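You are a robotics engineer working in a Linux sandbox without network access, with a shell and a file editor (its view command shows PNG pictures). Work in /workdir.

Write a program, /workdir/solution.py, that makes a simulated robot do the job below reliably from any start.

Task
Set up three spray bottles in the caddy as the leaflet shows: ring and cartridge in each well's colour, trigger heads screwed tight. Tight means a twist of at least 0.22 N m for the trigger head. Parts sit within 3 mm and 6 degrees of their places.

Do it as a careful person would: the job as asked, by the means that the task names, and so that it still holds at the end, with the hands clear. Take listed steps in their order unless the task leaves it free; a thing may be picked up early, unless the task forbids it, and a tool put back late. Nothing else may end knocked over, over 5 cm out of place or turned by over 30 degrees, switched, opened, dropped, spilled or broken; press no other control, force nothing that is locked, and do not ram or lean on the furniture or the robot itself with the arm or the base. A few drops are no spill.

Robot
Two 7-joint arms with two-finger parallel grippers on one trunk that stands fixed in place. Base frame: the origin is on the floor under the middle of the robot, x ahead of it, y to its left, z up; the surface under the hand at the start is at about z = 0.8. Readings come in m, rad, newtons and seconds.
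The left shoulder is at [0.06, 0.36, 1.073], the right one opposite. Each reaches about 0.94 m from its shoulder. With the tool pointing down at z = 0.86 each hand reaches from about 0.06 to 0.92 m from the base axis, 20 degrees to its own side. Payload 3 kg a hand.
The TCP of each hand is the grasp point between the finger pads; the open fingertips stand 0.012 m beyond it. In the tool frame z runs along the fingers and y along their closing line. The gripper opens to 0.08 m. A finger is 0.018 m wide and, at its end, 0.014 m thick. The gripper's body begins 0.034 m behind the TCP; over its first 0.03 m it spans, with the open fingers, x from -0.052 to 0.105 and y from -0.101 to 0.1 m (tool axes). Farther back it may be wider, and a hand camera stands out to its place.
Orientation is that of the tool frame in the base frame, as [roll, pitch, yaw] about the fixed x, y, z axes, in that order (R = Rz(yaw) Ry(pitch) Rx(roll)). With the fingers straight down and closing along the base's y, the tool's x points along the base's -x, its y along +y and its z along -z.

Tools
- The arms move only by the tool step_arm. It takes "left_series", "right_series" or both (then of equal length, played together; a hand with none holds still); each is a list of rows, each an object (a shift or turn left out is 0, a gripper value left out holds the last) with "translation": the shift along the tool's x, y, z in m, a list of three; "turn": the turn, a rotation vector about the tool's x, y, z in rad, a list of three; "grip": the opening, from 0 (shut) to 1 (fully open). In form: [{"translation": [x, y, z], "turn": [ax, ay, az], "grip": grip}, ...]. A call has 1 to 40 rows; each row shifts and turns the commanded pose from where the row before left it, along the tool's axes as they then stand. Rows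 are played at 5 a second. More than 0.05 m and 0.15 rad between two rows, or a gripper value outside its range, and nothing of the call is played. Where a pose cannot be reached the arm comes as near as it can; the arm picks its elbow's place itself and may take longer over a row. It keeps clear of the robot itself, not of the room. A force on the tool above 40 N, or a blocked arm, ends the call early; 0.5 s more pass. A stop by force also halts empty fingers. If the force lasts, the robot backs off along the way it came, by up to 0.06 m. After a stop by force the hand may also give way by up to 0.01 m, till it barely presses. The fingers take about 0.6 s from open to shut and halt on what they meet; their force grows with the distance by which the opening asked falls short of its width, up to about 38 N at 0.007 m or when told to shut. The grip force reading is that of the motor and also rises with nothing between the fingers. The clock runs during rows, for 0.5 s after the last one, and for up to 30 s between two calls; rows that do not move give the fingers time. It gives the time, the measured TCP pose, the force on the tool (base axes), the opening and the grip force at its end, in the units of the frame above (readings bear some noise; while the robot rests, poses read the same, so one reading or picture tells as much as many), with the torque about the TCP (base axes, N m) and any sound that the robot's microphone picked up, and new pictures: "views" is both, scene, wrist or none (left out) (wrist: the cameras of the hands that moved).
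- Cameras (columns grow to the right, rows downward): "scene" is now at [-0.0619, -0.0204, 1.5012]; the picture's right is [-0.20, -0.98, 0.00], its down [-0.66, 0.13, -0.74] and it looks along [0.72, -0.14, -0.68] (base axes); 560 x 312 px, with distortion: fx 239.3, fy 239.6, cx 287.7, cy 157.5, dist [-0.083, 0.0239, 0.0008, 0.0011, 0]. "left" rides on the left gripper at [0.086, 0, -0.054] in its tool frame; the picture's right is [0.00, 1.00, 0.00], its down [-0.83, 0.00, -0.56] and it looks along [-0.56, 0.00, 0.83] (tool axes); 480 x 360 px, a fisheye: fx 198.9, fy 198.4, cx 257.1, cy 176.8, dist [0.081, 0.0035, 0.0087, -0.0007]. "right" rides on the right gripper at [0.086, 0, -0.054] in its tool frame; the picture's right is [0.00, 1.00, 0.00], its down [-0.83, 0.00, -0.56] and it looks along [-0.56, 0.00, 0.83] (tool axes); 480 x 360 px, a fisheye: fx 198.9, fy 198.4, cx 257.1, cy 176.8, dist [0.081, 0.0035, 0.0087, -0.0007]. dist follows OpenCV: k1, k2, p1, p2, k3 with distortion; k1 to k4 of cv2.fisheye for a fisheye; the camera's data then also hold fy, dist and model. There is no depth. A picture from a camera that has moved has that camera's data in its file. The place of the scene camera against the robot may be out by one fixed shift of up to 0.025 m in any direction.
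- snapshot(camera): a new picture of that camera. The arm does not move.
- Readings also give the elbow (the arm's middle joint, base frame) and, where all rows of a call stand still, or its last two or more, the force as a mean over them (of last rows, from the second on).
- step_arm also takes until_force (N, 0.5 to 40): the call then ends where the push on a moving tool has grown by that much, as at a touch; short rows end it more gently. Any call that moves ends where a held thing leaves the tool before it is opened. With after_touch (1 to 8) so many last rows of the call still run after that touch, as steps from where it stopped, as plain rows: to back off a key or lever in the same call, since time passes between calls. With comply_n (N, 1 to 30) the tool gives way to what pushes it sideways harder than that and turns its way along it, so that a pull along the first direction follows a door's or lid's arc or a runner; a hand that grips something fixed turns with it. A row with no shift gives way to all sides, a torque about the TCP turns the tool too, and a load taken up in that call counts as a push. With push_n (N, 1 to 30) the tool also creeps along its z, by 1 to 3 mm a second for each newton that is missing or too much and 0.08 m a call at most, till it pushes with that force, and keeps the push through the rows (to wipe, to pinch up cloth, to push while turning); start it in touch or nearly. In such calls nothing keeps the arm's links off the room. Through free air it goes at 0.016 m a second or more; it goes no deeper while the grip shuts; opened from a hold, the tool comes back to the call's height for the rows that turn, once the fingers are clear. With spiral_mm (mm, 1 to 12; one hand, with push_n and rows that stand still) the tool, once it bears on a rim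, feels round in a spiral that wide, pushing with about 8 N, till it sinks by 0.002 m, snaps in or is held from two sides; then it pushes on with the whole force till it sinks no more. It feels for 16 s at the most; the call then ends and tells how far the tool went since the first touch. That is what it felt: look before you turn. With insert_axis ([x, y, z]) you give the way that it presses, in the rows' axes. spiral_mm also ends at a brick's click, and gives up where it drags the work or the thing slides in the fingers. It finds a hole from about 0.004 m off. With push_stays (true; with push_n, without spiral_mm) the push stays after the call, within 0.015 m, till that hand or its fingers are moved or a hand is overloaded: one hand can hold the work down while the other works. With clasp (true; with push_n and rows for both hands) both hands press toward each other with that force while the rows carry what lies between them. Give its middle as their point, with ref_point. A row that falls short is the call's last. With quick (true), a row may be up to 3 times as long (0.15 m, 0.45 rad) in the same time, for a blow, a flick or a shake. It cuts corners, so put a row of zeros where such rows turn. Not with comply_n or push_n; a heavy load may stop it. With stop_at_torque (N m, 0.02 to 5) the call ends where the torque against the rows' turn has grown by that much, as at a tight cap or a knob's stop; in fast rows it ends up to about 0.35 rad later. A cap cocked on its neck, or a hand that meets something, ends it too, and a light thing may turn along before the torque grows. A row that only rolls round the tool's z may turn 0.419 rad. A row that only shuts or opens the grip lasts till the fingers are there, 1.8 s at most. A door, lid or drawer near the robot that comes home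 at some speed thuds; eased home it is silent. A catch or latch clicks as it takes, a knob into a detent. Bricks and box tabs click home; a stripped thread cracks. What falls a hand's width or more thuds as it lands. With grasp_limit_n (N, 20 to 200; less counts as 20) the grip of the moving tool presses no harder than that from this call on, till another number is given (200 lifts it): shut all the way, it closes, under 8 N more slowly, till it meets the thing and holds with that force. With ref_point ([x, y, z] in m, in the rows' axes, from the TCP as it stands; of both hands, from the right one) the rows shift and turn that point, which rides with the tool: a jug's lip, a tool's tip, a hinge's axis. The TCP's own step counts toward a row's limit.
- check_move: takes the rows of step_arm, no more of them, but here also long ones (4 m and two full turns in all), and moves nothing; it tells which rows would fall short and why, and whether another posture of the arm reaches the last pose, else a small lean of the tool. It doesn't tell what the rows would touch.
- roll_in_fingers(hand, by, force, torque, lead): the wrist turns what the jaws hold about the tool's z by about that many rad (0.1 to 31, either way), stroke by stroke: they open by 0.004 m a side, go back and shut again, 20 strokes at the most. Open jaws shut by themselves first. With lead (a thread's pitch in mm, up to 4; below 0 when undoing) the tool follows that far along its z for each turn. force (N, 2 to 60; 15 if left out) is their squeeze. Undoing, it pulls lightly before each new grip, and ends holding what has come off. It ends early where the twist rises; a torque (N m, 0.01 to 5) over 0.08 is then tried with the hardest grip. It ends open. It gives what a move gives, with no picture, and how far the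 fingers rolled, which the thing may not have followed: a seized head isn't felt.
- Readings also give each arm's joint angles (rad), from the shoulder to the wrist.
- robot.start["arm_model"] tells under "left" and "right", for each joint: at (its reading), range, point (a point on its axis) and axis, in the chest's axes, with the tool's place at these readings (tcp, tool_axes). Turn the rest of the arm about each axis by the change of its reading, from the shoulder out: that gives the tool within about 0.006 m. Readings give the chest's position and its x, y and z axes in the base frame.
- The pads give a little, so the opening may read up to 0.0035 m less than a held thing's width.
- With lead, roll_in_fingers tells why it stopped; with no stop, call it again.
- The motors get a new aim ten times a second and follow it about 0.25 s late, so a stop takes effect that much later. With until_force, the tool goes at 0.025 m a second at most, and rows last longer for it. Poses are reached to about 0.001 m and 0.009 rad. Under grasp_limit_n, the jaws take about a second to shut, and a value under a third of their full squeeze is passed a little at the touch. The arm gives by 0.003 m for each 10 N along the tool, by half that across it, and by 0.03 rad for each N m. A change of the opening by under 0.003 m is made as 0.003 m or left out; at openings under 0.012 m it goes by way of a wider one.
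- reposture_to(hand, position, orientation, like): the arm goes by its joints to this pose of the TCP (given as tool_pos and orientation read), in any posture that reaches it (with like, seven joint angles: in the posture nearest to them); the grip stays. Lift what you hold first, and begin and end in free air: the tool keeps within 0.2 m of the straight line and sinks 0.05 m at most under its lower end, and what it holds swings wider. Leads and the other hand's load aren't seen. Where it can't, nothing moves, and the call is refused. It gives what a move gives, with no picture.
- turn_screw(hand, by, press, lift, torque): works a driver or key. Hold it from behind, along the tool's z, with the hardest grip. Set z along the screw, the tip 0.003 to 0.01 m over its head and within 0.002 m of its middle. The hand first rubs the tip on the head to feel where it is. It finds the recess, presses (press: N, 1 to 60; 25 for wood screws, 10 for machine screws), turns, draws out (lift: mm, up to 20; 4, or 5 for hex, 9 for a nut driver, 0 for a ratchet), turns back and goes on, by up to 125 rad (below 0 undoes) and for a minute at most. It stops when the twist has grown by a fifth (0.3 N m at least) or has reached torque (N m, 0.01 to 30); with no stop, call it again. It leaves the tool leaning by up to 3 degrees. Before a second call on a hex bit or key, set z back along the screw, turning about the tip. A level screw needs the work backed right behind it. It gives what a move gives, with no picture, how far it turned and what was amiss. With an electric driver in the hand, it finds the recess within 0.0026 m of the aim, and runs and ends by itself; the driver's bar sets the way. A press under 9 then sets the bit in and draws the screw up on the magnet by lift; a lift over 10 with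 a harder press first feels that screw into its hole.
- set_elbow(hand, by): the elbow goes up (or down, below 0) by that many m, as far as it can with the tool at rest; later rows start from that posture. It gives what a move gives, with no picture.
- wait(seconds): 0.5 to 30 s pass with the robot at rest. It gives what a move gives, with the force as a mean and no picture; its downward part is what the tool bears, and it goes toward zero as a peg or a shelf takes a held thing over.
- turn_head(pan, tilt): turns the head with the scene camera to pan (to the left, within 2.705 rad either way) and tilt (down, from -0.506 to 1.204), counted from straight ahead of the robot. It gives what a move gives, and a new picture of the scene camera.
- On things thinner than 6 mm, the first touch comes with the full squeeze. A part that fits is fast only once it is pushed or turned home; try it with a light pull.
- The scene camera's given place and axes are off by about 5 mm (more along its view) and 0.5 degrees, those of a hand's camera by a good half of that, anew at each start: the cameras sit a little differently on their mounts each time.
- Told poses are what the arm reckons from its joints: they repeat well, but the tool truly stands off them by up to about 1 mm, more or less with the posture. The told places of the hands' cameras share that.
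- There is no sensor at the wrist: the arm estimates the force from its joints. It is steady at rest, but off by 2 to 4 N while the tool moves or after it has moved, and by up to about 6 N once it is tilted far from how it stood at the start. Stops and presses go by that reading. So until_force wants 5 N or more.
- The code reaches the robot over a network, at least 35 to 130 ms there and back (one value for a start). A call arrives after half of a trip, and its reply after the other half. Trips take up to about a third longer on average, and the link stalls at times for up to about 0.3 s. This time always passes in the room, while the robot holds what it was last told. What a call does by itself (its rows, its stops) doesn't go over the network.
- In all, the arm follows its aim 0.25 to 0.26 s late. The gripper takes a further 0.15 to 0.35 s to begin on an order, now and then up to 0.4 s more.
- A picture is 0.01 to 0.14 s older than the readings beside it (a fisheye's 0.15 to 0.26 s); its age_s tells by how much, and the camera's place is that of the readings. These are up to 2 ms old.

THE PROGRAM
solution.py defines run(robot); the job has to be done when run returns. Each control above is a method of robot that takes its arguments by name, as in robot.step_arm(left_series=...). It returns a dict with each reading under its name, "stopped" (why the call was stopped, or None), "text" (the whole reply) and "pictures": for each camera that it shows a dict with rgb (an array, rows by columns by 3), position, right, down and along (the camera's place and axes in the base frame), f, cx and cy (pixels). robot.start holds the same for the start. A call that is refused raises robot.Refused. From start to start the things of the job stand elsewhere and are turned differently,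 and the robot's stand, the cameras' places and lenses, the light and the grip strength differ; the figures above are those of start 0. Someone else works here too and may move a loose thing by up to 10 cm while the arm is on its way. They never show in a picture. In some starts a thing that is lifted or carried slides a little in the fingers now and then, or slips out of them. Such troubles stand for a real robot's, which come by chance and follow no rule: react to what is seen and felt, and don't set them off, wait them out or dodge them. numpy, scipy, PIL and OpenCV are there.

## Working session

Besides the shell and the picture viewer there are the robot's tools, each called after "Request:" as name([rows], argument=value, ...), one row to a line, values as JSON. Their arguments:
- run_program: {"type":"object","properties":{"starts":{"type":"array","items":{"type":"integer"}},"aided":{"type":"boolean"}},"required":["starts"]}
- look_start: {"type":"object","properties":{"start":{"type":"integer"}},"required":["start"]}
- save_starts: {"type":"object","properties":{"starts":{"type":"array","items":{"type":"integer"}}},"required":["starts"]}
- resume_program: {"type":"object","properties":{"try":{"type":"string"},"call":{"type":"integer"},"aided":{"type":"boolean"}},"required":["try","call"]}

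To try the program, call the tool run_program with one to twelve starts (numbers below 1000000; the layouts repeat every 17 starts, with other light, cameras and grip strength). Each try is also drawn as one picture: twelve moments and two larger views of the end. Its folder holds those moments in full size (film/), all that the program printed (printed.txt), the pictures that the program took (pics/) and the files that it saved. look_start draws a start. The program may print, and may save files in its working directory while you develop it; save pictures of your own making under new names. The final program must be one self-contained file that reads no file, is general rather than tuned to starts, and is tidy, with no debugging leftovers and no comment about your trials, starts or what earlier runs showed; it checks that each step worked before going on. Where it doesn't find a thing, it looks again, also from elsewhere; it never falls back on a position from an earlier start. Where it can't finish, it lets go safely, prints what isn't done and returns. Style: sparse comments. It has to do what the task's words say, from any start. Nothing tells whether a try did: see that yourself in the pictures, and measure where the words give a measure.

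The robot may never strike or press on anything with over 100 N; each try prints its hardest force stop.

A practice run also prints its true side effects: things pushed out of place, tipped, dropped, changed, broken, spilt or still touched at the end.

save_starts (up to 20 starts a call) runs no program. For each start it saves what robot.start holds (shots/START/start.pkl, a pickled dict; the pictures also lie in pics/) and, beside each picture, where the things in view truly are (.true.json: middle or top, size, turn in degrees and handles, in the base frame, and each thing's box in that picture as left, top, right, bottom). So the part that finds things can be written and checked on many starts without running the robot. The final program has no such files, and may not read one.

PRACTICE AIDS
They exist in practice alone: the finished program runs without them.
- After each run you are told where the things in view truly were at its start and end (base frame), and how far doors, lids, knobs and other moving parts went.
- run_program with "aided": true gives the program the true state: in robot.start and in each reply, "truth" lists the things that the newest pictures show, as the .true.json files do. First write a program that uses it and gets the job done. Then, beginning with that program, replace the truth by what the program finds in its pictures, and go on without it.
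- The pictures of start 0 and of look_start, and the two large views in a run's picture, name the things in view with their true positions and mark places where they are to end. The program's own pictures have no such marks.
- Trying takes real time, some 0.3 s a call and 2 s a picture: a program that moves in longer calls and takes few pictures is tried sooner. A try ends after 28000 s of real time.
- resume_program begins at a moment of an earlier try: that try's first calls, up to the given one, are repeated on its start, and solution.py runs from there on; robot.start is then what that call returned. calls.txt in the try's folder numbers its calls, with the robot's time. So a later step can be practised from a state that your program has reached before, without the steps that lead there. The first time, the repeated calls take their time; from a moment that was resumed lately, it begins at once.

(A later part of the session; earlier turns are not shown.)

```bash
cd /workdir; cat src/a_geom.py src/b_vision.py
```

```text
"""Sets up three spray bottles in the caddy: bottles, rings, cartridges, then trigger heads."""
import copy
import functools
import itertools
import warnings

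import cv2
import numpy as np
from scipy.spatial import ConvexHull, cKDTree
from scipy.spatial.transform import Rotation

warnings.filterwarnings("ignore", "Gimbal lock")

MM = 0.001
DEG = np.pi / 180
X, Y, Z = np.eye(3)
COUNTER = 0.800
MAT = COUNTER + 12 * MM
COLOURS = ("red", "green", "blue")
PARTS = ("bottle", "ring", "cartridge", "head")
CHANNEL = {"red": 0, "green": 1, "blue": 2, "white": 3, "dark": 4}


# ---------------------------------------------------------------- poses

def pose(p=(0, 0, 0), R=np.eye(3)):
    T = np.eye(4)
    T[:3, :3], T[:3, 3] = R, p
    return T


def turn(axis, angle):
    """A turn about the axis, or a stack of them for a row of angles."""
    T = np.tile(np.eye(4), np.shape(angle) + (1, 1))
    T[..., :3, :3] = Rotation.from_rotvec(np.multiply.outer(angle, axis)).as_matrix()
    return T


def shift(axis, distance):
    steps = np.multiply.outer(distance, axis)
    T = np.tile(np.eye(4), steps.shape[:-1] + (1, 1))
    T[..., :3, 3] = steps
    return T


def twist(d):
    return pose(d[:3], Rotation.from_rotvec(d[3:]).as_matrix())


def inv(T):
    return np.linalg.inv(T)


def carry(T, points):
    return points @ T[..., :3, :3].swapaxes(-1, -2) + (T[:3, 3] if T.ndim == 2 else T[:, None, :3, 3])


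def unit(v):
    return v / np.maximum(np.linalg.norm(v, axis=-1, keepdims=True), 1e-12)


def rotvec(R):
    return Rotation.from_matrix(R).as_rotvec()


def heading(v):
    return np.arctan2(v[..., 1], v[..., 0])


def wrap(angle, period=2 * np.pi):
    return (angle + period / 2) % period - period / 2


def lean(T):
    return np.arccos(np.clip(T[..., 2, 2], -1, 1))


DOWN = turn(Y, np.pi)


# ---------------------------------------------------------------- shapes (given in mm)

def lathe(*profile, sides=24):
    a = np.arange(sides) * 2 * np.pi / sides
    return np.vstack([np.c_[r * np.cos(a), r * np.sin(a), np.full(sides, z)] for r, z in profile])


def block(x, y, z):
    return np.array(list(itertools.product(x, y, z)), float)


def slab(half, *outline):
    return np.array([(x, y, z) for x, z in outline for y in (-half, half)], float)


def rounded(half, r, z):
    a = (np.arange(16) - np.arange(16) // 4) * np.pi / 6
    corner = np.repeat([(1, 1), (-1, 1), (-1, -1), (1, -1)], 4, axis=0) * (half - r)
    return np.c_[corner + r * np.c_[np.cos(a), np.sin(a)], np.full(16, z)]


def square(half, x, y, z):
    return np.array([(x + a * half, y + b * half, z) for a, b in ((1, 1), (-1, 1), (-1, -1), (1, -1))])


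def along(a, b, step):
    n = max(1, int(round(np.linalg.norm(b - a) / step)))
    return a + (b - a) * ((np.arange(n) + 0.5) / n)[:, None]


class Piece:
    """A convex solid of one tone. Holes are outlines on its top face, darker than the face."""

    def __init__(self, points, tone, holes=(), creases=False, clear=False):
        self.hull = ConvexHull(points * MM)
        self.corners = self.hull.points[self.hull.vertices]
        self.planes = np.unique(np.round(self.hull.equations, 7), axis=0)
        self.centre = self.corners.mean(0)
        self.radius = np.linalg.norm(self.corners - self.centre, axis=1).max()
        self.tone, self.holes, self.creases, self.clear = tone, holes, creases, clear

    def edges(self, step):
        """Rows of point, tangent, the two face normals, the way out of the tone, crease flag."""
        hull = self.hull
        for i, near in enumerate(hull.neighbors):
            for k, j in enumerate(near):
                n1, n2 = hull.equations[i, :3], hull.equations[j, :3]
                if i < j and n1 @ n2 < 0.9999:
                    a, b = hull.points[np.delete(hull.simplices[i], k)]
                    for p in along(a, b, step):
                        yield np.r_[p, unit(b - a), n1, n2, unit(n1 + n2), self.creases and n1 @ n2 < 0.6]
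        for hole in self.holes:
            for a, b in zip(hole * MM, np.roll(hole, -1, 0) * MM):
                for p in along(a, b, step):
                    yield np.r_[p, unit(b - a), Z, -Z, np.cross(Z, unit(b - a)), 2]

    def skin(self, step):
        points = []
        for a, b, c in self.hull.points[self.hull.simplices]:
            n = int(max(np.linalg.norm(u - v) for u, v in ((a, b), (b, c), (c, a))) / step * 1.5) + 1
            i, j = np.triu_indices(n + 1)
            points.append(a + np.outer(i, b - a) / n + np.outer(j - i, c - a) / n)
        points = np.vstack([self.corners] + points)
        return points[np.unique(np.floor(points / step), axis=0, return_index=True)[1]]

    def depth(self, points):
        return -(points @ self.planes[:, :3].T + self.planes[:, 3]).max(-1)

    def hides(self, eye, points, near=1.2 * MM):
        """Whether the lines from the points to the eye pass through the solid."""
        height = points @ self.planes[:, :3].T + self.planes[:, 3]
        slope = unit(eye - points) @ self.planes[:, :3].T
        with np.errstate(divide="ignore", invalid="ignore"):
            t = -(height + 0.1 * MM) / slope
        enter = np.where(slope < 0, t, -np.inf).max(1)
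        leave = np.where(slope >= 0, t, np.inf).min(1)
        return (leave > enter) & (leave > near) & (enter < np.linalg.norm(eye - points, axis=1))


class Shape:
    def __init__(self, pieces, step):
        self.pieces = pieces
        rows = []
        for piece in pieces:
            own = np.array([np.r_[row, CHANNEL.get(piece.tone, -1)] for row in piece.edges(step * MM)])
            for other in pieces:
                if other is not piece and other.tone == piece.tone:
                    own = own[other.depth(own[:, :3]) < -0.3 * MM]
            rows.append(own)
        rows = np.vstack(rows)
        self.point, self.tangent, self.face1, self.face2, self.out = rows[:, :15].reshape(-1, 5, 3).swapaxes(0, 1)
        self.mark, self.channel = rows[:, 15].astype(int), rows[:, 16].astype(int)
        self.corners = np.vstack([piece.corners for piece in pieces])
        self.centre = (self.corners.min(0) + self.corners.max(0)) / 2
        self.radius = np.linalg.norm(self.corners - self.centre, axis=1).max()
        self.middle = np.average([p.centre for p in pieces], 0, [p.hull.volume for p in pieces])
        self.opaque = not any(piece.clear for piece in pieces)
        self.enough = 0.5 if self.opaque else 0.38
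        self.skin = np.vstack([piece.skin(max(4, min(step, 8)) * MM) for piece in pieces if piece.radius < 0.3])

    def only(self, chosen):
        """Keeps the chosen edge samples."""
        for name in ("point", "tangent", "face1", "face2", "out", "mark", "channel"):
            setattr(self, name, getattr(self, name)[chosen])
        return self

    def hides(self, eye, points):
        hidden = np.zeros(len(points), bool)
        ray = unit(eye - points)
        for piece in self.pieces:
            close = np.linalg.norm(np.cross(piece.centre - points, ray), axis=1) < piece.radius
            if close.any() and not piece.clear:
                hidden[close] |= piece.hides(eye, points[close])
        return hidden

    def outline(self, eye):
        """The edge samples seen from the eye, and which of them border the tone."""
        one, other = (np.sum((eye - self.point) * face, 1) > 0 for face in (self.face1, self.face2))
        rim = np.where(self.mark == 2, one, one != other)
        seen = np.flatnonzero(rim | (one & other & (self.mark == 1)))
        seen = seen[~self.hides(eye, self.point[seen] + np.outer(self.mark[seen] == 2, 1.5 * MM * Z))]
        return seen, rim[seen]


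def ring_shape(colour):
    wall = lathe((14.7, 0), (21.7, 0), (14.7, 12.4), (21.7, 12)).reshape(4, 24, 3)
    return Shape([Piece(wall[:, [k - 2, k - 1, k]].reshape(-1, 3), colour, creases=True) for k in range(0, 24, 2)], 3.5)


def cartridge_shape(colour):
    return Shape([Piece(lathe((8.9, 0), (10.6, 1), (10.6, 46.8)), colour),
                  Piece(lathe((13.6, 46.8), (13.6, 48.6)), "white", holes=[lathe((3, 47.2), sides=12)])], 3)


def post_pieces(foot):
    return [Piece(lathe((7.9, 0), (7.9, 101), sides=16) + foot, "grey"),
            Piece(lathe((13.9, 101), (13.9, 113), sides=16) + foot, "grey", creases=True,
                  holes=[lathe((3.8, 113), sides=12) + foot])]


def pads_shape():
    """The outer edges of the open fingers' dark pads, in the tool frame."""
    shape = Shape([Piece(block((-9.4, 9.7), (41 * side, 48.8 * side), (-5.1, 8.7)), "dark") for side in (-1, 1)], 1.5)
    return shape.only(abs(shape.point[:, 1]) > 42 * MM)


POSTS = [np.array([115, y, 0]) for y in (-120, 0, 120)]
WELLS = [np.array([0, y, 39.2]) for y in (100, 0, -100)]
SHAPES = {
    "bottle": Shape([
        Piece(np.vstack([rounded(24.7, 9.3, 0), rounded(24.7, 9.3, 83.4), rounded(23.6, 8.2, 84.5)]),
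              "glass", clear=True),
        Piece(lathe((18, 85.1), (18, 85.6)), "white"),
        Piece(lathe((13.4, 85.1), (13.8, 115.2)), "white", holes=[lathe((11.4, 115.2))])], 4),
    "head": Shape([
        Piece(lathe((1.9, 0), (1.9, 93.3), sides=12), "white"),
        Piece(lathe((17.8, 93.3), (17.8, 111.5)), "white"),
        Piece(lathe((11.6, 111.5), (11.6, 133)), "white"),
        Piece(slab(9.1, (-24.5, 139.6), (-23, 143.6), (-15.4, 151.3), (-8.1, 152.3), (37.2, 154.6), (37.4, 137.7),
                   (12.6, 130.5), (-14.1, 130.7)), "white"),
        Piece(block((37, 50.6), (-6.1, 6.1), (140.2, 152.2)), "grey"),
        Piece(slab(4.7, (23.9, 137.8), (35.4, 137.8), (49, 106), (44.2, 104.6)), "grey")], 4),
    "caddy": Shape([Piece(block((-36, 36), (-144.9, 144.9), (0, 39.2)), "white", creases=True,
                          holes=[square(26, *well) for well in WELLS])], 7),
    "board": Shape([Piece(block((-157.5, 157.5), (-387.4, 387.4), (-0.5, 0)), "dark")]
                   + [piece for post in POSTS for piece in post_pieces(post)], 14),
    "leaflet": Shape([Piece(slab(208, (-96, 2), (51, 2), (55, 267)), "grey", creases=True),
                      Piece(block((-96, 98), (-208, 208), (0, 2)), "grey")], 12),
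    "post": Shape(post_pieces(np.zeros(3))[1:], 2),
    "tube": Shape([Piece(lathe((1.9, 0), (1.9, 93.3)), "grey")], 2),
    "pads": pads_shape(),
}
SHAPES["held head"] = Shape([Piece(lathe((17.8, 93.3), (17.8, 111.5), sides=48), "grey", creases=True)]
                            + SHAPES["head"].pieces[2:], 4)
SHAPES["tube"].only(SHAPES["tube"].point[:, 2] < 30 * MM)
SHAPES["board"].skin = MM * np.vstack([lathe(*((14, z) for z in np.linspace(4, 114, 15)), (7, 114), sides=14) + post
                                       for post in POSTS])
for _colour in COLOURS:
    SHAPES[_colour + " ring"] = ring_shape(_colour)
    SHAPES[_colour + " cartridge"] = cartridge_shape(_colour)


class Body:
    def __init__(self, name, T):
        self.name, self.T, self.shape = name, T, SHAPES[name]
        self.kind = name.split()[-1]
        self.views, self.score, self.moves, self.failed = [], 0.0, 0, []

    @property
    def centre(self):
        return carry(self.T, self.shape.centre)

    @property
    def middle(self):
        return carry(self.T, self.shape.middle)

    @property
    def skin(self):
        return carry(self.T, self.shape.skin)

    def at(self, T):
        return Body(self.name, T)

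    def hides(self, eye, points):
        back = inv(self.T)
        return self.shape.hides(carry(back, eye), carry(back, points))


# ---------------------------------------------------------------- pictures

def hand_pieces(opening):
    pieces = [Piece(block((-20.5, 20.5), (-104, 104), (-110, -35)), "grey")]
    gap = opening / MM / 2
    for side in (-1, 1):
        tip = block((-10.5, 10.5), (gap - 0.5, gap + 15), (-6, 14))
        root = block((-14, 14), (gap + 6, gap + 30), (-36, -20))
        pieces.append(Piece(np.vstack([tip, root]) * (1, side, 1), "grey"))
    return pieces


def camera_pose(picture):
    axes = np.c_[picture["right"], picture["down"], picture["along"]]
    return pose(picture["position"], Rotation.from_matrix(axes).as_matrix())


class View:
    """A picture of a hand's fisheye, which sits at `seat` on the tool; its views share the correction `mount`."""

    def __init__(self, picture, tool, opening, seat, mount):
        self.told, self.tool, self.mount = tool @ seat, tool, mount
        self.focus = np.array([picture["f"], picture["fy"]])
        self.middle = np.array([picture["cx"], picture["cy"]])
        self.dist = np.r_[np.asarray(picture["dist"])[::-1], 1]
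        self.raw = np.asarray(picture["rgb"])
        self.opening = opening
        self.mask()
        self.develop(self.raw.astype(np.float32))

    def mask(self):
        """Marks the pixels that the hand leaves free."""
        size = self.raw.shape
        v, u = np.mgrid[1.5:size[0]:4, 1.5:size[1]:4]
        flat = (np.c_[u.ravel(), v.ravel()] - self.middle) / self.focus
        table = np.linspace(0, 1.4, 100)
        angle = np.interp(np.linalg.norm(flat, axis=1), table * np.polyval(self.dist, table ** 2), table)
        in_tool = inv(self.tool) @ self.T
        far = carry(in_tool, np.c_[unit(flat) * np.sin(angle)[:, None], np.cos(angle)])
        free = angle < 62 * DEG
        for piece in hand_pieces(self.opening):
            free &= ~piece.hides(in_tool[:3, 3], far)
        free = cv2.resize(free.reshape(u.shape).astype(np.float32), size[1::-1])
        free[:3], free[-3:], free[:, :3], free[:, -3:] = 0, 0, 0, 0
        self.valid = (free > 0.9).astype(np.float32)

    def develop(self, rgb):
        pixels = rgb[self.valid > 0]
        grey = pixels[np.ptp(pixels, axis=1) < 0.25 * pixels.max(1)]
        rgb = rgb / grey.mean(0)
        rgb /= np.percentile(rgb.mean(2)[self.valid > 0], 92)
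        self.rgb = cv2.GaussianBlur(rgb, (0, 0), 0.6).astype(np.float32)
        low, middle, high = np.moveaxis(np.sort(self.rgb, 2), 2, 0)
        hues = np.clip(2.5 * (self.rgb - middle[..., None]) / (high[..., None] + 0.15) - 0.15, 0, 1)
        self.tones = np.dstack([hues, np.minimum(low, 1.3), 1 - np.minimum(high, 1.0)])
        steps = np.linalg.norm(self.rgb[:, 1:] - self.rgb[:, :-1], axis=2)
        self.grain = np.percentile(steps[self.valid[:, 1:] > 0], 35)

    @property
    def T(self):
        return self.told @ twist(self.mount)

    def project(self, points):
        T = self.T
        q = (points - T[:3, 3]) @ T[:3, :3]
        r = np.hypot(q[..., 0], q[..., 1]) + 1e-9
        angle = np.minimum(np.arctan2(r, q[..., 2]), 1.5)
        return q[..., :2] * (angle * np.polyval(self.dist, angle ** 2) / r)[..., None] * self.focus + self.middle


def pad_view(views):
    """The mean of one camera's views with open fingers: it shows the pads against an even ground."""
    mean = copy.copy(views[0])
    mean.develop(np.mean([view.raw for view in views], 0, np.float32))
    mean.valid = np.ones_like(mean.valid)
    return mean


def sample(image, uv, how=cv2.INTER_LINEAR):
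    return cv2.remap(image, uv.astype(np.float32), None, how)


class Edges:
    """Where a body's edges should lie in a view, and where the picture has them."""

    def __init__(self, body, view, reach, others=()):
        shape, eye = body.shape, view.T[:3, 3]
        seen, rim = shape.outline(carry(inv(body.T), eye))
        self.total = len(seen)
        points = carry(body.T, shape.point[seen])
        uv = view.project(points)
        keep = sample(view.valid, uv[:, None])[:, 0] > 0.99 if len(seen) else np.zeros(0, bool)
        for other in others:
            if keep.any() and np.linalg.norm(np.cross(other.centre - eye, unit(body.centre - eye))) < (
                    other.shape.radius + shape.radius):
                keep[keep] = ~other.hides(eye, points[keep])
        self.count = keep.sum()
        if self.count < 6:
            self.count = 0
            return
        seen, rim, uv, self.points = seen[keep], rim[keep], uv[keep], points[keep]
        slope = (view.project(self.points[:, None] + 1e-5 * np.eye(3)) - uv[:, None]) / 1e-5
        run, out = (np.einsum("ni,nij->nj", v[seen] @ body.T[:3, :3].T, slope) for v in (shape.tangent, shape.out))
        self.length = np.linalg.norm(run, axis=1) / np.linalg.norm(slope, axis=(1, 2)) * np.sqrt(2)
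        run = unit(run)
        normal = run[:, ::-1] * (1, -1)
        normal *= np.where(np.sum(normal * out, 1) < 0, -1, 1)[:, None]
        self.slope = np.einsum("nij,nj->ni", slope, normal)
        self.uv, self.normal = uv, normal
        self.trace(view, run, np.where(rim, shape.channel[seen], -1), reach)

    def trace(self, view, run, channel, reach):
        steps = np.arange(-np.ceil(reach) - 1.5, np.ceil(reach) + 1.6, 0.5)
        line = self.uv[:, None] + steps[:, None] * self.normal[:, None]
        rgb = sum(sample(view.rgb, line + s * run[:, None], cv2.INTER_CUBIC) for s in (-1, 0, 1)) / 3
        strength = np.linalg.norm(rgb[:, 2:] - rgb[:, :-2], axis=2)
        tones = np.dstack([sample(view.tones[..., :4], line), sample(view.tones[..., 4], line)])
        tone = tones[np.arange(self.count), :, channel]
        falls = (tone[:, :-2] > tone[:, 2:]) | (channel < 0)[:, None]
        rows, steps = np.arange(self.count), steps[2:-2]
        inner = strength[:, 1:-1]
        peak = (inner >= strength[:, :-2]) & (inner > strength[:, 2:])
        merit = peak * np.where(falls[:, 1:-1], 1, np.where(channel < 3, 0.05, 0.2)[:, None])
        merit = merit * np.sqrt(inner) * np.exp(-0.7 * (steps / reach) ** 2)
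        best = merit.argmax(1)
        a, b, c = (strength[rows, best + k] for k in range(3))
        self.miss = steps[best] + 0.25 * (a - c) / np.minimum(a - 2 * b + c, -1e-6)
        self.trust = (merit[rows, best] > 0) * b ** 2 / (b ** 2 + (2.5 * view.grain) ** 2) * np.minimum(self.length, 1)
        self.trust *= np.where(falls[rows, best + 1], 1, np.where(channel < 3, 0.05, 0.5))


def in_view(body, views, others=()):
    """The share of the body's edges that lie in a view, summed over the views."""
    return sum(edges.count / max(edges.total, 1) for edges in (Edges(body, view, 1, others) for view in views))


def support(body, views, others=(), within=0.9):
    """The share of the body's visible edges that the pictures bear out, within so many pixels."""
    found = expected = 0.0
    for view in views:
        edges = Edges(body, view, 3, others)
        if edges.count:
            weight = 1 / np.linalg.norm(body.centre - view.T[:3, 3]) ** 2
            found += weight * np.sum(edges.trust * np.exp(-(edges.miss / within) ** 2))
            expected += weight * np.minimum(edges.length, 1).sum()
    return found / expected if expected else 0.0


FLAT = np.array([20 * MM, 20 * MM, 0.1 * MM, 0.05 * DEG, 0.05 * DEG, 20 * DEG])
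FREE = np.array([20 * MM, 20 * MM, 10 * MM, 15 * DEG, 15 * DEG, 20 * DEG])
MOUNT = np.array([2 * MM, 2 * MM, 3.5 * MM, 0.25 * DEG, 0.25 * DEG, 0.25 * DEG])
PAD_WEIGHT = 30  # the pads ride with the camera, so their edges are free of the arm's errors
COARSE, FINE = (6, 5, 4, 3, 2, 2, 1.5), (3, 2, 2, 1.5)


def fit(bodies, views, slack, reaches=COARSE, others=(), frame=None, pad_views=()):
    """Moves the bodies, and the mounts of the pad views' cameras, till the edges match the pictures.

    The slack tells how far a body may shift and turn, about the frame's origin and axes.
    """
    mounts = [view.mount for view in pad_views]
    size = 6 * (len(bodies) + len(mounts))
    spread = np.r_[np.broadcast_to(slack, (len(bodies), 6)).ravel(), np.tile(MOUNT, len(mounts))]
    frames = [pose(body.centre) if frame is None else frame for body in bodies]
    begin = [body.T for body in bodies]
    state = np.r_[np.zeros(6 * len(bodies)), np.ravel(mounts)]
    for reach in reaches:
        sights = [(Edges(body, view, reach, [b for b in (*bodies, *others) if b is not body]), view,
                   [(i, frames[i] @ pose(state[6 * i:6 * i + 3]), 1)])
                  for (i, body), view in itertools.product(enumerate(bodies), views)]
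        sights += [(Edges(Body("pads", view.tool), view, 1.5 * reach), view, []) for view in pad_views]
        blocks = []
        for edges, view, pivots in sights:
            if not edges.count:
                continue
            J = np.zeros((edges.count, size))
            pivots += [(len(bodies) + k, view.T, -1) for k, mount in enumerate(mounts) if mount is view.mount]
            for k, F, sign in pivots:
                lever = np.cross(edges.points - F[:3, 3], edges.slope)
                J[:, 6 * k:6 * k + 6] = sign * np.c_[edges.slope @ F[:3, :3], lever @ F[:3, :3]]
            blocks.append((J, edges.miss, edges.trust * (PAD_WEIGHT if view in pad_views else 1)))
        if not blocks:
            return
        J, miss, trust = (np.concatenate(part) for part in zip(*blocks))
        step = np.zeros(size)
        for scale in (reach, reach / 2, reach / 3):
            weight = trust / (1 + ((miss - J @ step) / scale) ** 2) ** 2 / (0.25 * reach + 0.4) ** 2
            step = np.linalg.solve((J.T * weight) @ J + np.diag(spread ** -2),
                                   J.T @ (weight * miss) - state / spread ** 2)
        state += step
        for i, body in enumerate(bodies):
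            body.T = frames[i] @ twist(state[6 * i:6 * i + 6]) @ inv(frames[i]) @ begin[i]
        for mount, value in zip(mounts, state[6 * len(bodies):].reshape(-1, 6)):
            mount[:] = value
```

```bash
cd /workdir; cat src/c_search.py src/d_arm.py
```

```text
# ---------------------------------------------------------------- finding things

CELL, LEVEL = 2.5 * MM, 4 * MM
LYING = {"bottle": 90, "cartridge": 86, "head": 101}
RING_FLIP = shift(Z, 12 * MM) @ turn(Y, np.pi)


class Mosaic:
    """The views laid over each other on level planes: five tones and the doubled edge angle.

    A thing is matched at its own level, or raised by each of the lifts.
    """

    def __init__(self, views, low, high, lifts=(0,)):
        self.views, self.low, self.lifts = views, np.asarray(low[:2]), lifts
        self.level, self.stack = functools.cache(self.level), functools.cache(self.stack)
        self.size = 4 * np.ceil((np.asarray(high[:2]) - self.low) / CELL / 4).astype(int)

    def level(self, k):
        i, j = np.mgrid[1.5:self.size[0]:4, 1.5:self.size[1]:4]
        points = np.dstack([self.low[0] + CELL * i, self.low[1] + CELL * j, np.full(i.shape, k * LEVEL)])
        total, weights = 0.0, 1.0
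        for view in self.views:
            near = np.linalg.norm(points - view.T[:3, 3], axis=2, keepdims=True) ** -4
            fine = cv2.resize(np.dstack([view.project(points), near]).astype(np.float32), None, fx=4, fy=4)
            uv = fine[..., :2]
            weight = fine[..., 2] * cv2.erode(sample(view.valid, uv), None)
            rgb = sample(view.rgb, uv)
            gx, gy = (cv2.Sobel(rgb, -1, *order, scale=0.125) for order in ((0, 1), (1, 0)))
            xx, yy, xy = (cv2.transform(product, np.ones((1, 3))) for product in (gx * gx, gy * gy, gx * gy))
            edge = np.dstack([xx - yy, 2 * xy]) / (xx + yy + np.float32(2 * view.grain) ** 2)[..., None]
            total = total + weight[..., None] * np.dstack([sample(view.tones, uv), edge])
            weights = weights + weight
        return cv2.GaussianBlur(total / weights[..., None], (0, 0), 0.8)

    def stack(self, k, channel):
        return np.dstack([self.level(k + lift)[..., channel] for lift in self.lifts])

    def gather(self, points, channel, weights):
        """The weighted sum of a channel over the points, moved from the origin to each cell."""
        cells, index = np.unique(np.round(points / (CELL, CELL, LEVEL)).astype(int), axis=0, return_inverse=True)
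        nx, ny = self.size
        total = np.zeros((nx, ny, len(self.lifts)), np.float32)
        for (i, j, k), weight in zip(cells, np.bincount(index.ravel(), weights).astype(np.float32)):
            total[max(-i, 0):nx - max(i, 0), max(-j, 0):ny - max(j, 0)] += (
                weight * self.stack(k, channel)[max(i, 0):nx + min(i, 0), max(j, 0):ny + min(j, 0)])
        return total

    def mean(self, points, channel):
        points = points[::len(points) // 30 + 1]
        return self.gather(points, channel, np.ones(len(points)) / len(points)) if len(points) else 0.0

    def match(self, body):
        shape, R = body.shape, body.T[:3, :3]
        bulk = np.linalg.norm(shape.point - shape.middle, axis=1) < (65 * MM if body.kind == "head" else 1)
        seen, rim = shape.outline(carry(inv(body.T), body.centre + Z))
        seen, rim = seen[bulk[seen]], rim[bulk[seen]]
        run = shape.tangent[seen] @ R.T
        across = unit(np.cross(run, Z))
        across *= np.sign(np.sum(across * (shape.out[seen] @ R.T), 1))[:, None]
        points, angle = carry(body.T, shape.point[seen]), 2 * heading(across)
        flat = np.linalg.norm(run[:, :2], axis=1)
        flat /= flat.sum()
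        score = self.gather(points, 5, flat * np.cos(angle)) + self.gather(points, 6, flat * np.sin(angle))
        inside = carry(body.T, shape.point - 2 * MM * shape.out)
        for channel in sorted(set(shape.channel) - {-1}, reverse=True) if shape.opaque else ():
            own = self.mean(inside[bulk & (shape.channel == channel)], channel)
            score += own - self.mean((points + 5 * MM * across)[rim & (shape.channel[seen] == channel)], channel)
            if channel < len(COLOURS):
                score *= np.minimum(4 * own, 1)
        return score.max(2), score.argmax(2).astype(np.uint8)

    def peaks(self, name, poses, count, allowed=None):
        """The best matches of the named thing, lying in one of the poses."""
        scores, best_lifts = map(np.array, zip(*(self.match(Body(name, T)) for T in poses)))
        attitudes = np.array([np.r_[T[:3, 2], T[2, :3]] for T in poses])
        places = self.low + CELL * np.dstack(np.indices(self.size))
        if allowed is not None:
            scores[:, ~allowed(places)] = -np.inf
        found = []
        for _ in range(count):
            k, i, j = np.unravel_index(scores.argmax(), scores.shape)
            found.append(Body(name, pose(np.r_[places[i, j], LEVEL * self.lifts[best_lifts[k, i, j]]]) @ poses[k]))
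            alike = np.linalg.norm(attitudes - attitudes[k], axis=1) < 0.6
            scores[alike, max(i - 8, 0):i + 9, max(j - 8, 0):j + 9] = -np.inf
        return found


def resting(name, tipped, floor, yaws, spins=None):
    """Poses of a thing with its middle over the origin and its lowest point on the floor (degrees)."""
    shape, poses = SHAPES[name], []
    for spin in spins or ((-90, 90) if name == "head" else (0,)):
        attitude = turn(Y, tipped * DEG) @ turn(Z, spin * DEG)
        x, y, _ = carry(attitude, shape.middle)
        T = pose((-x, -y, floor - carry(attitude, shape.corners)[:, 2].min())) @ attitude
        poses += [turn(Z, yaw * DEG) @ T for yaw in yaws]
    return poses


def rests(name, usual):
    """Groups of poses in which a part usually lies, or else may lie."""
    def tipped(angle, floor, step):
        return resting(name, angle, floor, range(0, 360, step))

    kind = name.split()[-1]
    if usual:
        return [tipped(LYING["head"], MAT, 12) if kind == "head" else
                resting(name, 0, MAT, range(0, 90, 15) if kind == "bottle" else [0])]
    if kind == "ring":
        return [tipped(0, COUNTER, 360) + tipped(28, COUNTER, 45), tipped(90, MAT, 24) + tipped(90, COUNTER, 24)]
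    if kind == "cartridge":
        return [tipped(86, COUNTER, 20) + tipped(86, MAT, 20), tipped(180, MAT, 360) + tipped(0, COUNTER, 360)]
    if kind == "bottle":
        return [tipped(20, COUNTER, 30), tipped(90, COUNTER, 12), tipped(90, MAT, 12)]
    return [tipped(101, MAT, 12), tipped(89, COUNTER, 12) + tipped(101, COUNTER, 12), tipped(114, COUNTER, 12),
            tipped(180, MAT, 24)]


def tumbles(name):
    """Poses in all attitudes, for a part that has fallen."""
    kind = name.split()[-1]
    spins = range(0, {"head": 360, "bottle": 90}.get(kind, 1), 24)
    return [T for tipped in np.arange(0, 91 if kind == "ring" else 181, 22.5) for T in resting(
        name, tipped, COUNTER, np.arange(0, 359, 360 / max(round(16 * np.sin(tipped * DEG)), 1)), spins)]


def nearest_views(body, views, count=5):
    def worth(view):
        uv = view.project(carry(body.T, body.shape.point[::7]))
        return sample(view.valid, uv[:, None]).mean() / np.linalg.norm(body.centre - view.T[:3, 3]) ** 2

    return sorted((view for view in views if worth(view) > 1), key=worth, reverse=True)[:count]


def overlap(a, b):
    if np.linalg.norm(a.centre - b.centre) > a.shape.radius + b.shape.radius:
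        return False
    points = carry(inv(b.T) @ a.T, np.array([piece.centre for piece in a.shape.pieces] + [a.shape.middle]))
    return any((piece.depth(points) > 0).any() for piece in b.shape.pieces)


def settle(body, views, others, reaches=COARSE):
    """Fits a loose part freely, and then flat on the mat if the pictures allow that."""
    body.views = nearest_views(body, views)
    fit([body], body.views, FREE, reaches, others)
    body.T = body.T @ RING_FLIP if body.kind == "ring" and lean(body.T) > 90 * DEG else body.T
    body.score = support(body, body.views, others)
    if body.kind != "head" and lean(body.T) < 14 * DEG and abs(body.T[2, 3] - MAT) < 6 * MM:
        flat = body.at(pose(np.r_[body.centre[:2], MAT]) @ turn(Z, heading(body.T[:3, 0])))
        fit([flat], body.views, FLAT, FINE, others)
        score = support(flat, body.views, others)
        if score > body.score - 0.05:
            body.T, body.score = flat.T, score


def polish(body, views, others):
    """Fits a part that does not stand flat again from turned poses, and keeps the best."""
    def attempt(poses):
        for other in map(body.at, poses):
            settle(other, views, others)
            if other.score > body.score + 0.01:
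                body.T, body.score, body.views = other.T, other.score, other.views

    if body.kind == "head":
        attempt(body.T @ turn(Z, DEG * np.array([180, 150, 210])))
    if lean(body.T) > 1 * DEG:
        about, angle = pose(body.middle), (10 if body.kind == "head" else 22) * DEG
        attempt([about @ turn(axis, angle) @ inv(about) @ body.T for axis in np.vstack([np.eye(3), -np.eye(3)])])


def supported(body, board, others):
    """Whether the body could rest as it lies: with its middle over what it touches."""
    skin = body.skin
    near = cKDTree(np.vstack([other.skin for other in others])).query(skin)[0] < 7 * MM
    offsets = skin[near | (box_gaps(carry(inv(board.T), skin), FLOORS) < 5 * MM)] - body.middle
    return (offsets @ lathe((1, 0)).T).max(0, initial=-1).min() > -6 * MM


def distinct(points):
    kept = []
    for point in points:
        if all(np.linalg.norm((point - other)[:2]) > 0.05 for other in kept):
            kept.append(point)
    return kept


def search(names, views, known, board, around=None):
    """Finds as many of the named parts as it can; also gives the best of the rejected guesses."""
    def allowed(places):
        local = (places - board.T[:2, 3]) @ board.T[:2, :2]
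        free = (abs(local[..., 0]) < 0.215) & (abs(local[..., 1]) < 0.56)
        for body in known + found:
            if body.kind in PARTS:
                free &= np.linalg.norm(places - body.middle[:2], axis=2) > 22 * MM
        return free

    def fits_in(body):
        return body.name in missing and not any(
            overlap(body, other) or other.kind in PARTS and overlap(other, body) for other in known + found)

    def guesses(name, usual):
        for poses in rests(name, usual):
            yield from mosaic.peaks(name, poses, missing.count(name) + (2 if usual else 4), allowed)

    def fallen(name):
        """Guesses in any attitude and at any height, about the best rejected ones."""
        for point in distinct(body.middle for body in candidates if body.name == name and fits_in(body))[:2]:
            closer = Mosaic(views, point - 0.085, point + 0.085, range(0, 31, 3))
            yield from closer.peaks(name, tumbles(name), 60, allowed)

    def sift(bodies, margin, plausible=lambda body: True):
        for body in filter(fits_in, list(bodies)):
            settle(body, views, known + found)
            candidates.extend(filter(plausible, [body]))
        candidates.sort(key=lambda body: -body.score)
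        for body in candidates:
            if body.score > body.shape.enough + margin and fits_in(body):
                polish(body, views, known + found)
                found.append(body)
                missing.remove(body.name)

    middle, span = (board.T[:3, 3], (0.27, 0.6, 0)) if around is None else (around, (0.2, 0.2, 0))
    mosaic = Mosaic(views, middle - span, middle + span)
    missing, found, candidates = list(names), [], []
    for usual in (True, False):
        sift((body for name in sorted(set(missing)) for body in guesses(name, usual)), 0.12 * usual)
    if around is not None:
        sift((body for name in sorted(set(missing)) for body in fallen(name)), 0.03,
             lambda body: supported(body, board, known + found))
    return found, [body for body in candidates if fits_in(body)]


def locate(body, views, others=(), yaws=range(-40, 41, 4), anew=False):
    """Fits the caddy or the board, searching around its pose if it is not there. Tells if it was found."""
    def guesses():
        if not anew:
            yield body.at(body.T)
        if yaws:
            poses = [pose(MAT * Z, body.T[:3, :3]) @ turn(Z, yaw * DEG) for yaw in yaws]
            span = 0.22 + body.shape.radius
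            yield from Mosaic(views, body.T[:3, 3] - span, body.T[:3, 3] + span).peaks(body.name, poses, 4)

    for guess in guesses():
        fit([guess], views, FLAT, COARSE, others)
        if support(guess, views, others) > body.shape.enough and in_view(guess, views, others) > 0.3:
            body.T = guess.T
            return True
    return False


def locate_leaflet(board, views):
    guesses = [Body("leaflet", board.T @ pose((x, y, COUNTER - MAT)) @ turn(Z, yaw * DEG))
               for x in (-0.04, 0, 0.04) for y in (0.62, 0.65, 0.68) for yaw in (-12, -4, 4, 12)]
    for guess in guesses:
        fit([guess], views, 3 * FLAT, (20, 14, 9, 6, 4))
        guess.score = support(guess, views)
    return max(guesses, key=lambda guess: guess.score)


def read_labels(caddy, views):
    """Turns the caddy's frame so that the labels lie at its -x, and gives the colour of each well."""
    patch, readings = block((-33, -31, -29), range(-14, 15, 2), [0]), []
    for T in (caddy.T, caddy.T @ turn(Z, np.pi)):
        tints = np.zeros((len(WELLS), len(COLOURS)))
        for view, (k, well) in itertools.product(views, enumerate(WELLS)):
            uv = view.project(carry(T, (patch + well) * MM))[:, None]
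            tints[k] += (sample(view.tones[..., :3], uv)[:, 0] * sample(view.valid, uv)).mean(0) / len(views)
        readings += [(tints[range(3), order].min(), T, order) for order in itertools.permutations(range(3))]
    tint, caddy.T, order = max(readings, key=lambda reading: reading[0])
    return [COLOURS[k] for k in order] if tint > 0.02 else None


# ---------------------------------------------------------------- arms and room

class Arm:
    HOME = np.array([0, 0, 0, 1.9, 0, 1.25, -0.78])
    STIFF = np.array([1, 0.3, 2, 0.3, 0.4, 0.3, 0.1])

    def __init__(self, side, start):
        model = start["arm_model"][side]
        chest = pose(start["chest position"], np.transpose(start["chest axes"]))
        self.side, self.mount = side, np.zeros(6)
        self.zero, (self.low, self.high) = np.array(model["at"]), np.transpose(model["range"])
        self.low[3] = max(self.low[3], 0.5)  # short of the straight elbow
        self.points = carry(chest, np.array(model["point"]))
        self.axes = unit(np.array(model["axis"]) @ chest[:3, :3].T)
        self.tool = chest @ pose(model["tcp"], Rotation.from_matrix(np.transpose(model["tool_axes"])).as_matrix())
        self.shoulder = self.points[1]
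        self.parked = pose((0.3, np.sign(self.shoulder[1]) * 0.45, 1.25)) @ DOWN
        self.parked_joints = self.solve(self.parked[None])[0][0]
        self.twin = self.spine(self.parked_joints[None])[0] * (1, -1, 1)  # the other arm, parked

    def forward(self, q):
        """Tool poses, joint axes and joint places for rows of joint angles."""
        T = np.tile(np.eye(4), (len(q), 1, 1))
        R, axes, points = T[:, :3, :3], [], []
        for axis, point, angle in zip(self.axes, self.points, (q - self.zero).T[..., None, None]):
            axes.append(R @ axis)
            points.append(R @ point + T[:, :3, 3])
            K = np.cross(np.eye(3), axis)
            R[:] = R @ (np.eye(3) + np.sin(angle) * K + (1 - np.cos(angle)) * (K @ K))
            T[:, :3, 3] = points[-1] - R @ point
        return T @ self.tool, np.stack(axes, 1), np.stack(points, 1)

    def spine(self, q):
        """Points along the forearm and the wrist, and last the middle of the hand."""
        T, _, joints = self.forward(q)
        forearm = [joints[:, 3] + share * (joints[:, 5] - joints[:, 3]) for share in (0, 0.4, 0.7, 1)]
        return np.stack(forearm + [T[:, :3, 3] - back * T[:, :3, 2] for back in (0.21, 0.07)], 1)

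    def inverse(self, T, q, rounds=30, pull=0.2):
        """Joint angles near q for the poses, and how far they fall short."""
        for left in range(rounds, 0, -1):
            now, axes, points = self.forward(q)
            error = np.c_[(T - now)[:, :3, 3], 0.2 * rotvec(T[:, :3, :3] @ now[:, :3, :3].swapaxes(1, 2))]
            Jt = np.concatenate([np.cross(axes, now[:, None, :3, 3] - points), 0.2 * axes], 2)
            J = Jt.swapaxes(1, 2)
            ease = np.maximum(self.low + 0.4 - q, 0) - np.maximum(q - self.high + 0.4, 0)
            drift = (pull * (left > 6) * (self.STIFF * (self.HOME - q) + 4 * ease))[..., None]
            step = (drift + Jt @ np.linalg.solve(J @ Jt + 2e-4 * np.eye(6), error[..., None] - J @ drift))[..., 0]
            step /= np.maximum(1, abs(step).max(1, keepdims=True) / 0.5)
            q = np.clip(q + step, self.low + 0.06, self.high - 0.06)
        return q, np.linalg.norm(error, axis=1)

    def spare_reach(self, T):
        """How much farther the wrist could get from the shoulder with the tool at each pose."""
        local = carry(inv(T), self.shoulder[None])[:, 0]
        return 0.717 - np.hypot(np.hypot(local[:, 0], local[:, 1]) - 0.088, local[:, 2] + 0.21)

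    def strain(self, q):
        room = np.minimum(q - self.low, self.high - q)
        return np.sum(self.STIFF * (q - self.HOME) ** 2 + 30 * np.maximum(0.4 - room, 0) ** 2, -1)

    def solve(self, T):
        """The easiest posture for each pose, and its strain (infinite if out of reach)."""
        goals, q = np.repeat(T, 3, 0), np.tile(self.HOME, (3 * len(T), 1))
        q[:, 0] = heading(goals[:, :3, 3] - self.shoulder)
        q[:, 4] = np.tile((0, 1.6, -1.6), len(T))
        roll = heading((inv(self.forward(q)[0]) @ goals)[:, :3, 0])
        q[:, 6] += wrap(roll)
        q, error = self.inverse(goals, q)
        strain = np.where(error < 0.5 * MM, self.strain(q), np.inf).reshape(-1, 3)
        return q.reshape(-1, 3, 7)[np.arange(len(T)), strain.argmin(1)], strain.min(1)


def box_gaps(points, boxes, corners=itertools.repeat(0.0)):
    """Signed distance from each point to the nearest of the boxes, whose upright edges may be rounded."""
    gaps = np.full(points.shape[:-1], np.inf, points.dtype)
    for box, radius in zip(boxes.astype(points.dtype), corners):
        x, y, z = (np.maximum(low - points[..., k], points[..., k] - high) for k, (low, high) in enumerate(box))
        gaps = np.minimum(gaps, beyond(beyond(x + radius, y + radius) - radius, z))
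    return gaps


def beyond(a, b):
    return np.sqrt(np.maximum(a, 0) ** 2 + np.maximum(b, 0) ** 2) + np.minimum(np.maximum(a, b), 0)


# Tool frame: palm, its bulge in two steps, flange, plug, camera, boom, wrist, knob. A finger counts y from its pad.
HAND = MM * np.array([[(-18.5, 18.5), (-104, 104), (-104, -35)], [(-25.5, 25.5), (-104, 0), (-92, -70)],
                      [(-32, 32), (-104, 0), (-140, -92)], [(-32.5, 32.5), (-45, 50), (-105, -88)],
                      [(-54, 0), (-16, 16), (-82, -47)], [(72, 113), (-18, 18), (-85, -47)],
                      [(20, 100), (-14, 14), (-102, -70)], [(-45, 45), (-45, 45), (-215, -105)],
                      [(0, 80), (0, 80), (-158, -112)]])
HAND_CORNERS = [radius * MM for radius in (6, 6, 10, 32, 4, 2, 2, 45, 28)]
FINGER = MM * np.array([[(-9, 9), (0, 14.5), (-7.5, 12)], [(-10, 10), (0, 20), (-14, -7.5)],
                        [(-11, 11), (3, 26), (-35, -14)]])
# Board frame: what the hands may come close to, and the walls, shelf and stored things that they keep off.
FLOORS = np.array([[(-0.2, 1), (-1, 2), (-1, COUNTER - MAT)], [(-0.16, 0.16), (-0.39, 0.39), (-1, 0)]])
KEEP_OFF = MM * np.array([
    [(-999, 999), (-999, -620), (-99, 999)], [(440, 999), (-999, 999), (-99, 999)],
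    [(250, 999), (-999, 999), (590, 999)], [(226, 999), (-999, 999), (-99, 24)],
    [(210, 999), (0, 280), (-99, 52)], [(205, 999), (-430, -340), (-99, 72)],
    [(245, 999), (300, 999), (-99, 150)], [(290, 999), (140, 290), (-99, 300)],
    [(335, 999), (-999, 999), (-99, 300)], [(140, 999), (500, 999), (-99, 150)]])
FAR = 25 * MM


def hand_gaps(points, T, opening, sweep=0.0, far=14 * MM):
    """The least distance of the hand at each pose from the points; sweep adds its way in along z."""
    hand, finger = HAND.copy(), FINGER.copy()
    hand[:, 2, 0] -= sweep
    finger[:, 2, 0] -= sweep
    half, gaps = np.broadcast_to(opening, len(T)) / 2, np.full(len(T), far)
    for k in range(0, len(T), 24):
        rows = np.arange(k, min(k + 24, len(T)))
        middles = T[rows, :3, 3] - 0.08 * T[rows, :3, 2]
        near = points[((points > middles.min(0) - 0.16) & (points < middles.max(0) + 0.16)).all(1)]
        back = inv(T[rows]).astype(np.float32)
        x, y, z = (back[:, :3, :3] @ near.T.astype(np.float32) + back[:, :3, 3:]).swapaxes(0, 1)
        pad = abs(y) - half[rows, None].astype(np.float32)
        by_hand = (z < far - 35 * MM) & (abs(y) < 104 * MM + far) & (abs(x - 30 * MM) < 84 * MM + far)
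        by_finger = (z < far + 12 * MM) & (abs(x) < 11 * MM + far) & (abs(pad - 13 * MM) < 13 * MM + far)
        for close, across, boxes, corners in ((by_hand, y, hand, HAND_CORNERS), (by_finger, pad, finger, (0, 0, 0))):
            counts = close.sum(1)
            if counts.any():
                found = box_gaps(np.array([x[close], across[close], z[close]]).T, boxes, corners)
                hit = rows[counts > 0]
                gaps[hit] = np.minimum(gaps[hit], np.minimum.reduceat(found, (counts.cumsum() - counts)[counts > 0]))
    return gaps


class World:
    """What stands in the way: the given bodies and the room around the board."""

    def __init__(self, board, bodies, zones=(), give=0.0):
        self.back, self.bodies, self.zones = inv(board.T), [board, *bodies], np.array([*KEEP_OFF, *zones])
        self.zones[self.zones[:, 2, 1] < 0.1] += give * np.array([(1, 0), (1, -1), (0, -0.5)])
        self.points = np.vstack([body.skin for body in self.bodies])
        self.tree = cKDTree(self.points)

    def room_gaps(self, T, opening):
        """Distances of the hand from the floors and from the zones."""
        hand, finger = (np.vstack([block(*box) for box in boxes]) for boxes in (HAND, FINGER))
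        finger = finger + np.broadcast_to(opening, len(T))[:, None, None] * Y / 2
        corners = np.hstack([np.tile(hand, (len(T), 1, 1)), finger, finger * (1, -1, 1)])
        corners = carry(self.back @ T, corners).astype(np.float32)
        floors = box_gaps(corners, FLOORS)
        floors[:, :len(hand)] -= 3 * MM
        return floors.min(1), box_gaps(corners, self.zones).min(1)

    def arm_gaps(self, arm, q):
        """The least distance of the arm from anything, the other arm included."""
        spine = arm.spine(q)
        room = box_gaps(carry(self.back, spine[:, :-1]), np.vstack([FLOORS, self.zones]))
        things = self.tree.query(spine[:, :-1], distance_upper_bound=0.1)[0]
        twin = np.linalg.norm(spine[:, :, None] - arm.twin, axis=-1).min((1, 2)) - 0.22
        return np.minimum(np.minimum(room, things).min(1) - 62 * MM, np.minimum(twin, FAR))

    def load_gaps(self, points):
        """For each row of points, the least distances from the room and from the bodies; below 0 inside them."""
        room = box_gaps(carry(self.back, points), np.vstack([FLOORS, self.zones])).min(1) + 4 * MM
        gaps, low, high = np.full(len(points), FAR), points.min(1) - FAR, points.max(1) + FAR
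        for body in self.bodies:
            for piece in body.shape.pieces:
                corners = carry(body.T, piece.corners)
                rows = np.flatnonzero(((high > corners.min(0)) & (low < corners.max(0))).all(1))
                if len(rows) and piece.radius < 0.3:
                    near = (points[rows] > corners.min(0) - FAR) & (points[rows] < corners.max(0) + FAR)
                    row, k = np.nonzero(near.all(2))
                    np.minimum.at(gaps, rows[row], -piece.depth(carry(inv(body.T), points[rows[row], k])))
        return np.array([room, gaps])

    def gaps(self, T, opening):
        """The least distance of the hand from anything; the fingers may come closer to the floors."""
        floors, zones = self.room_gaps(T, opening)
        return np.min([floors + 3 * MM, zones, hand_gaps(self.points, T, opening, far=FAR)], 0)
```

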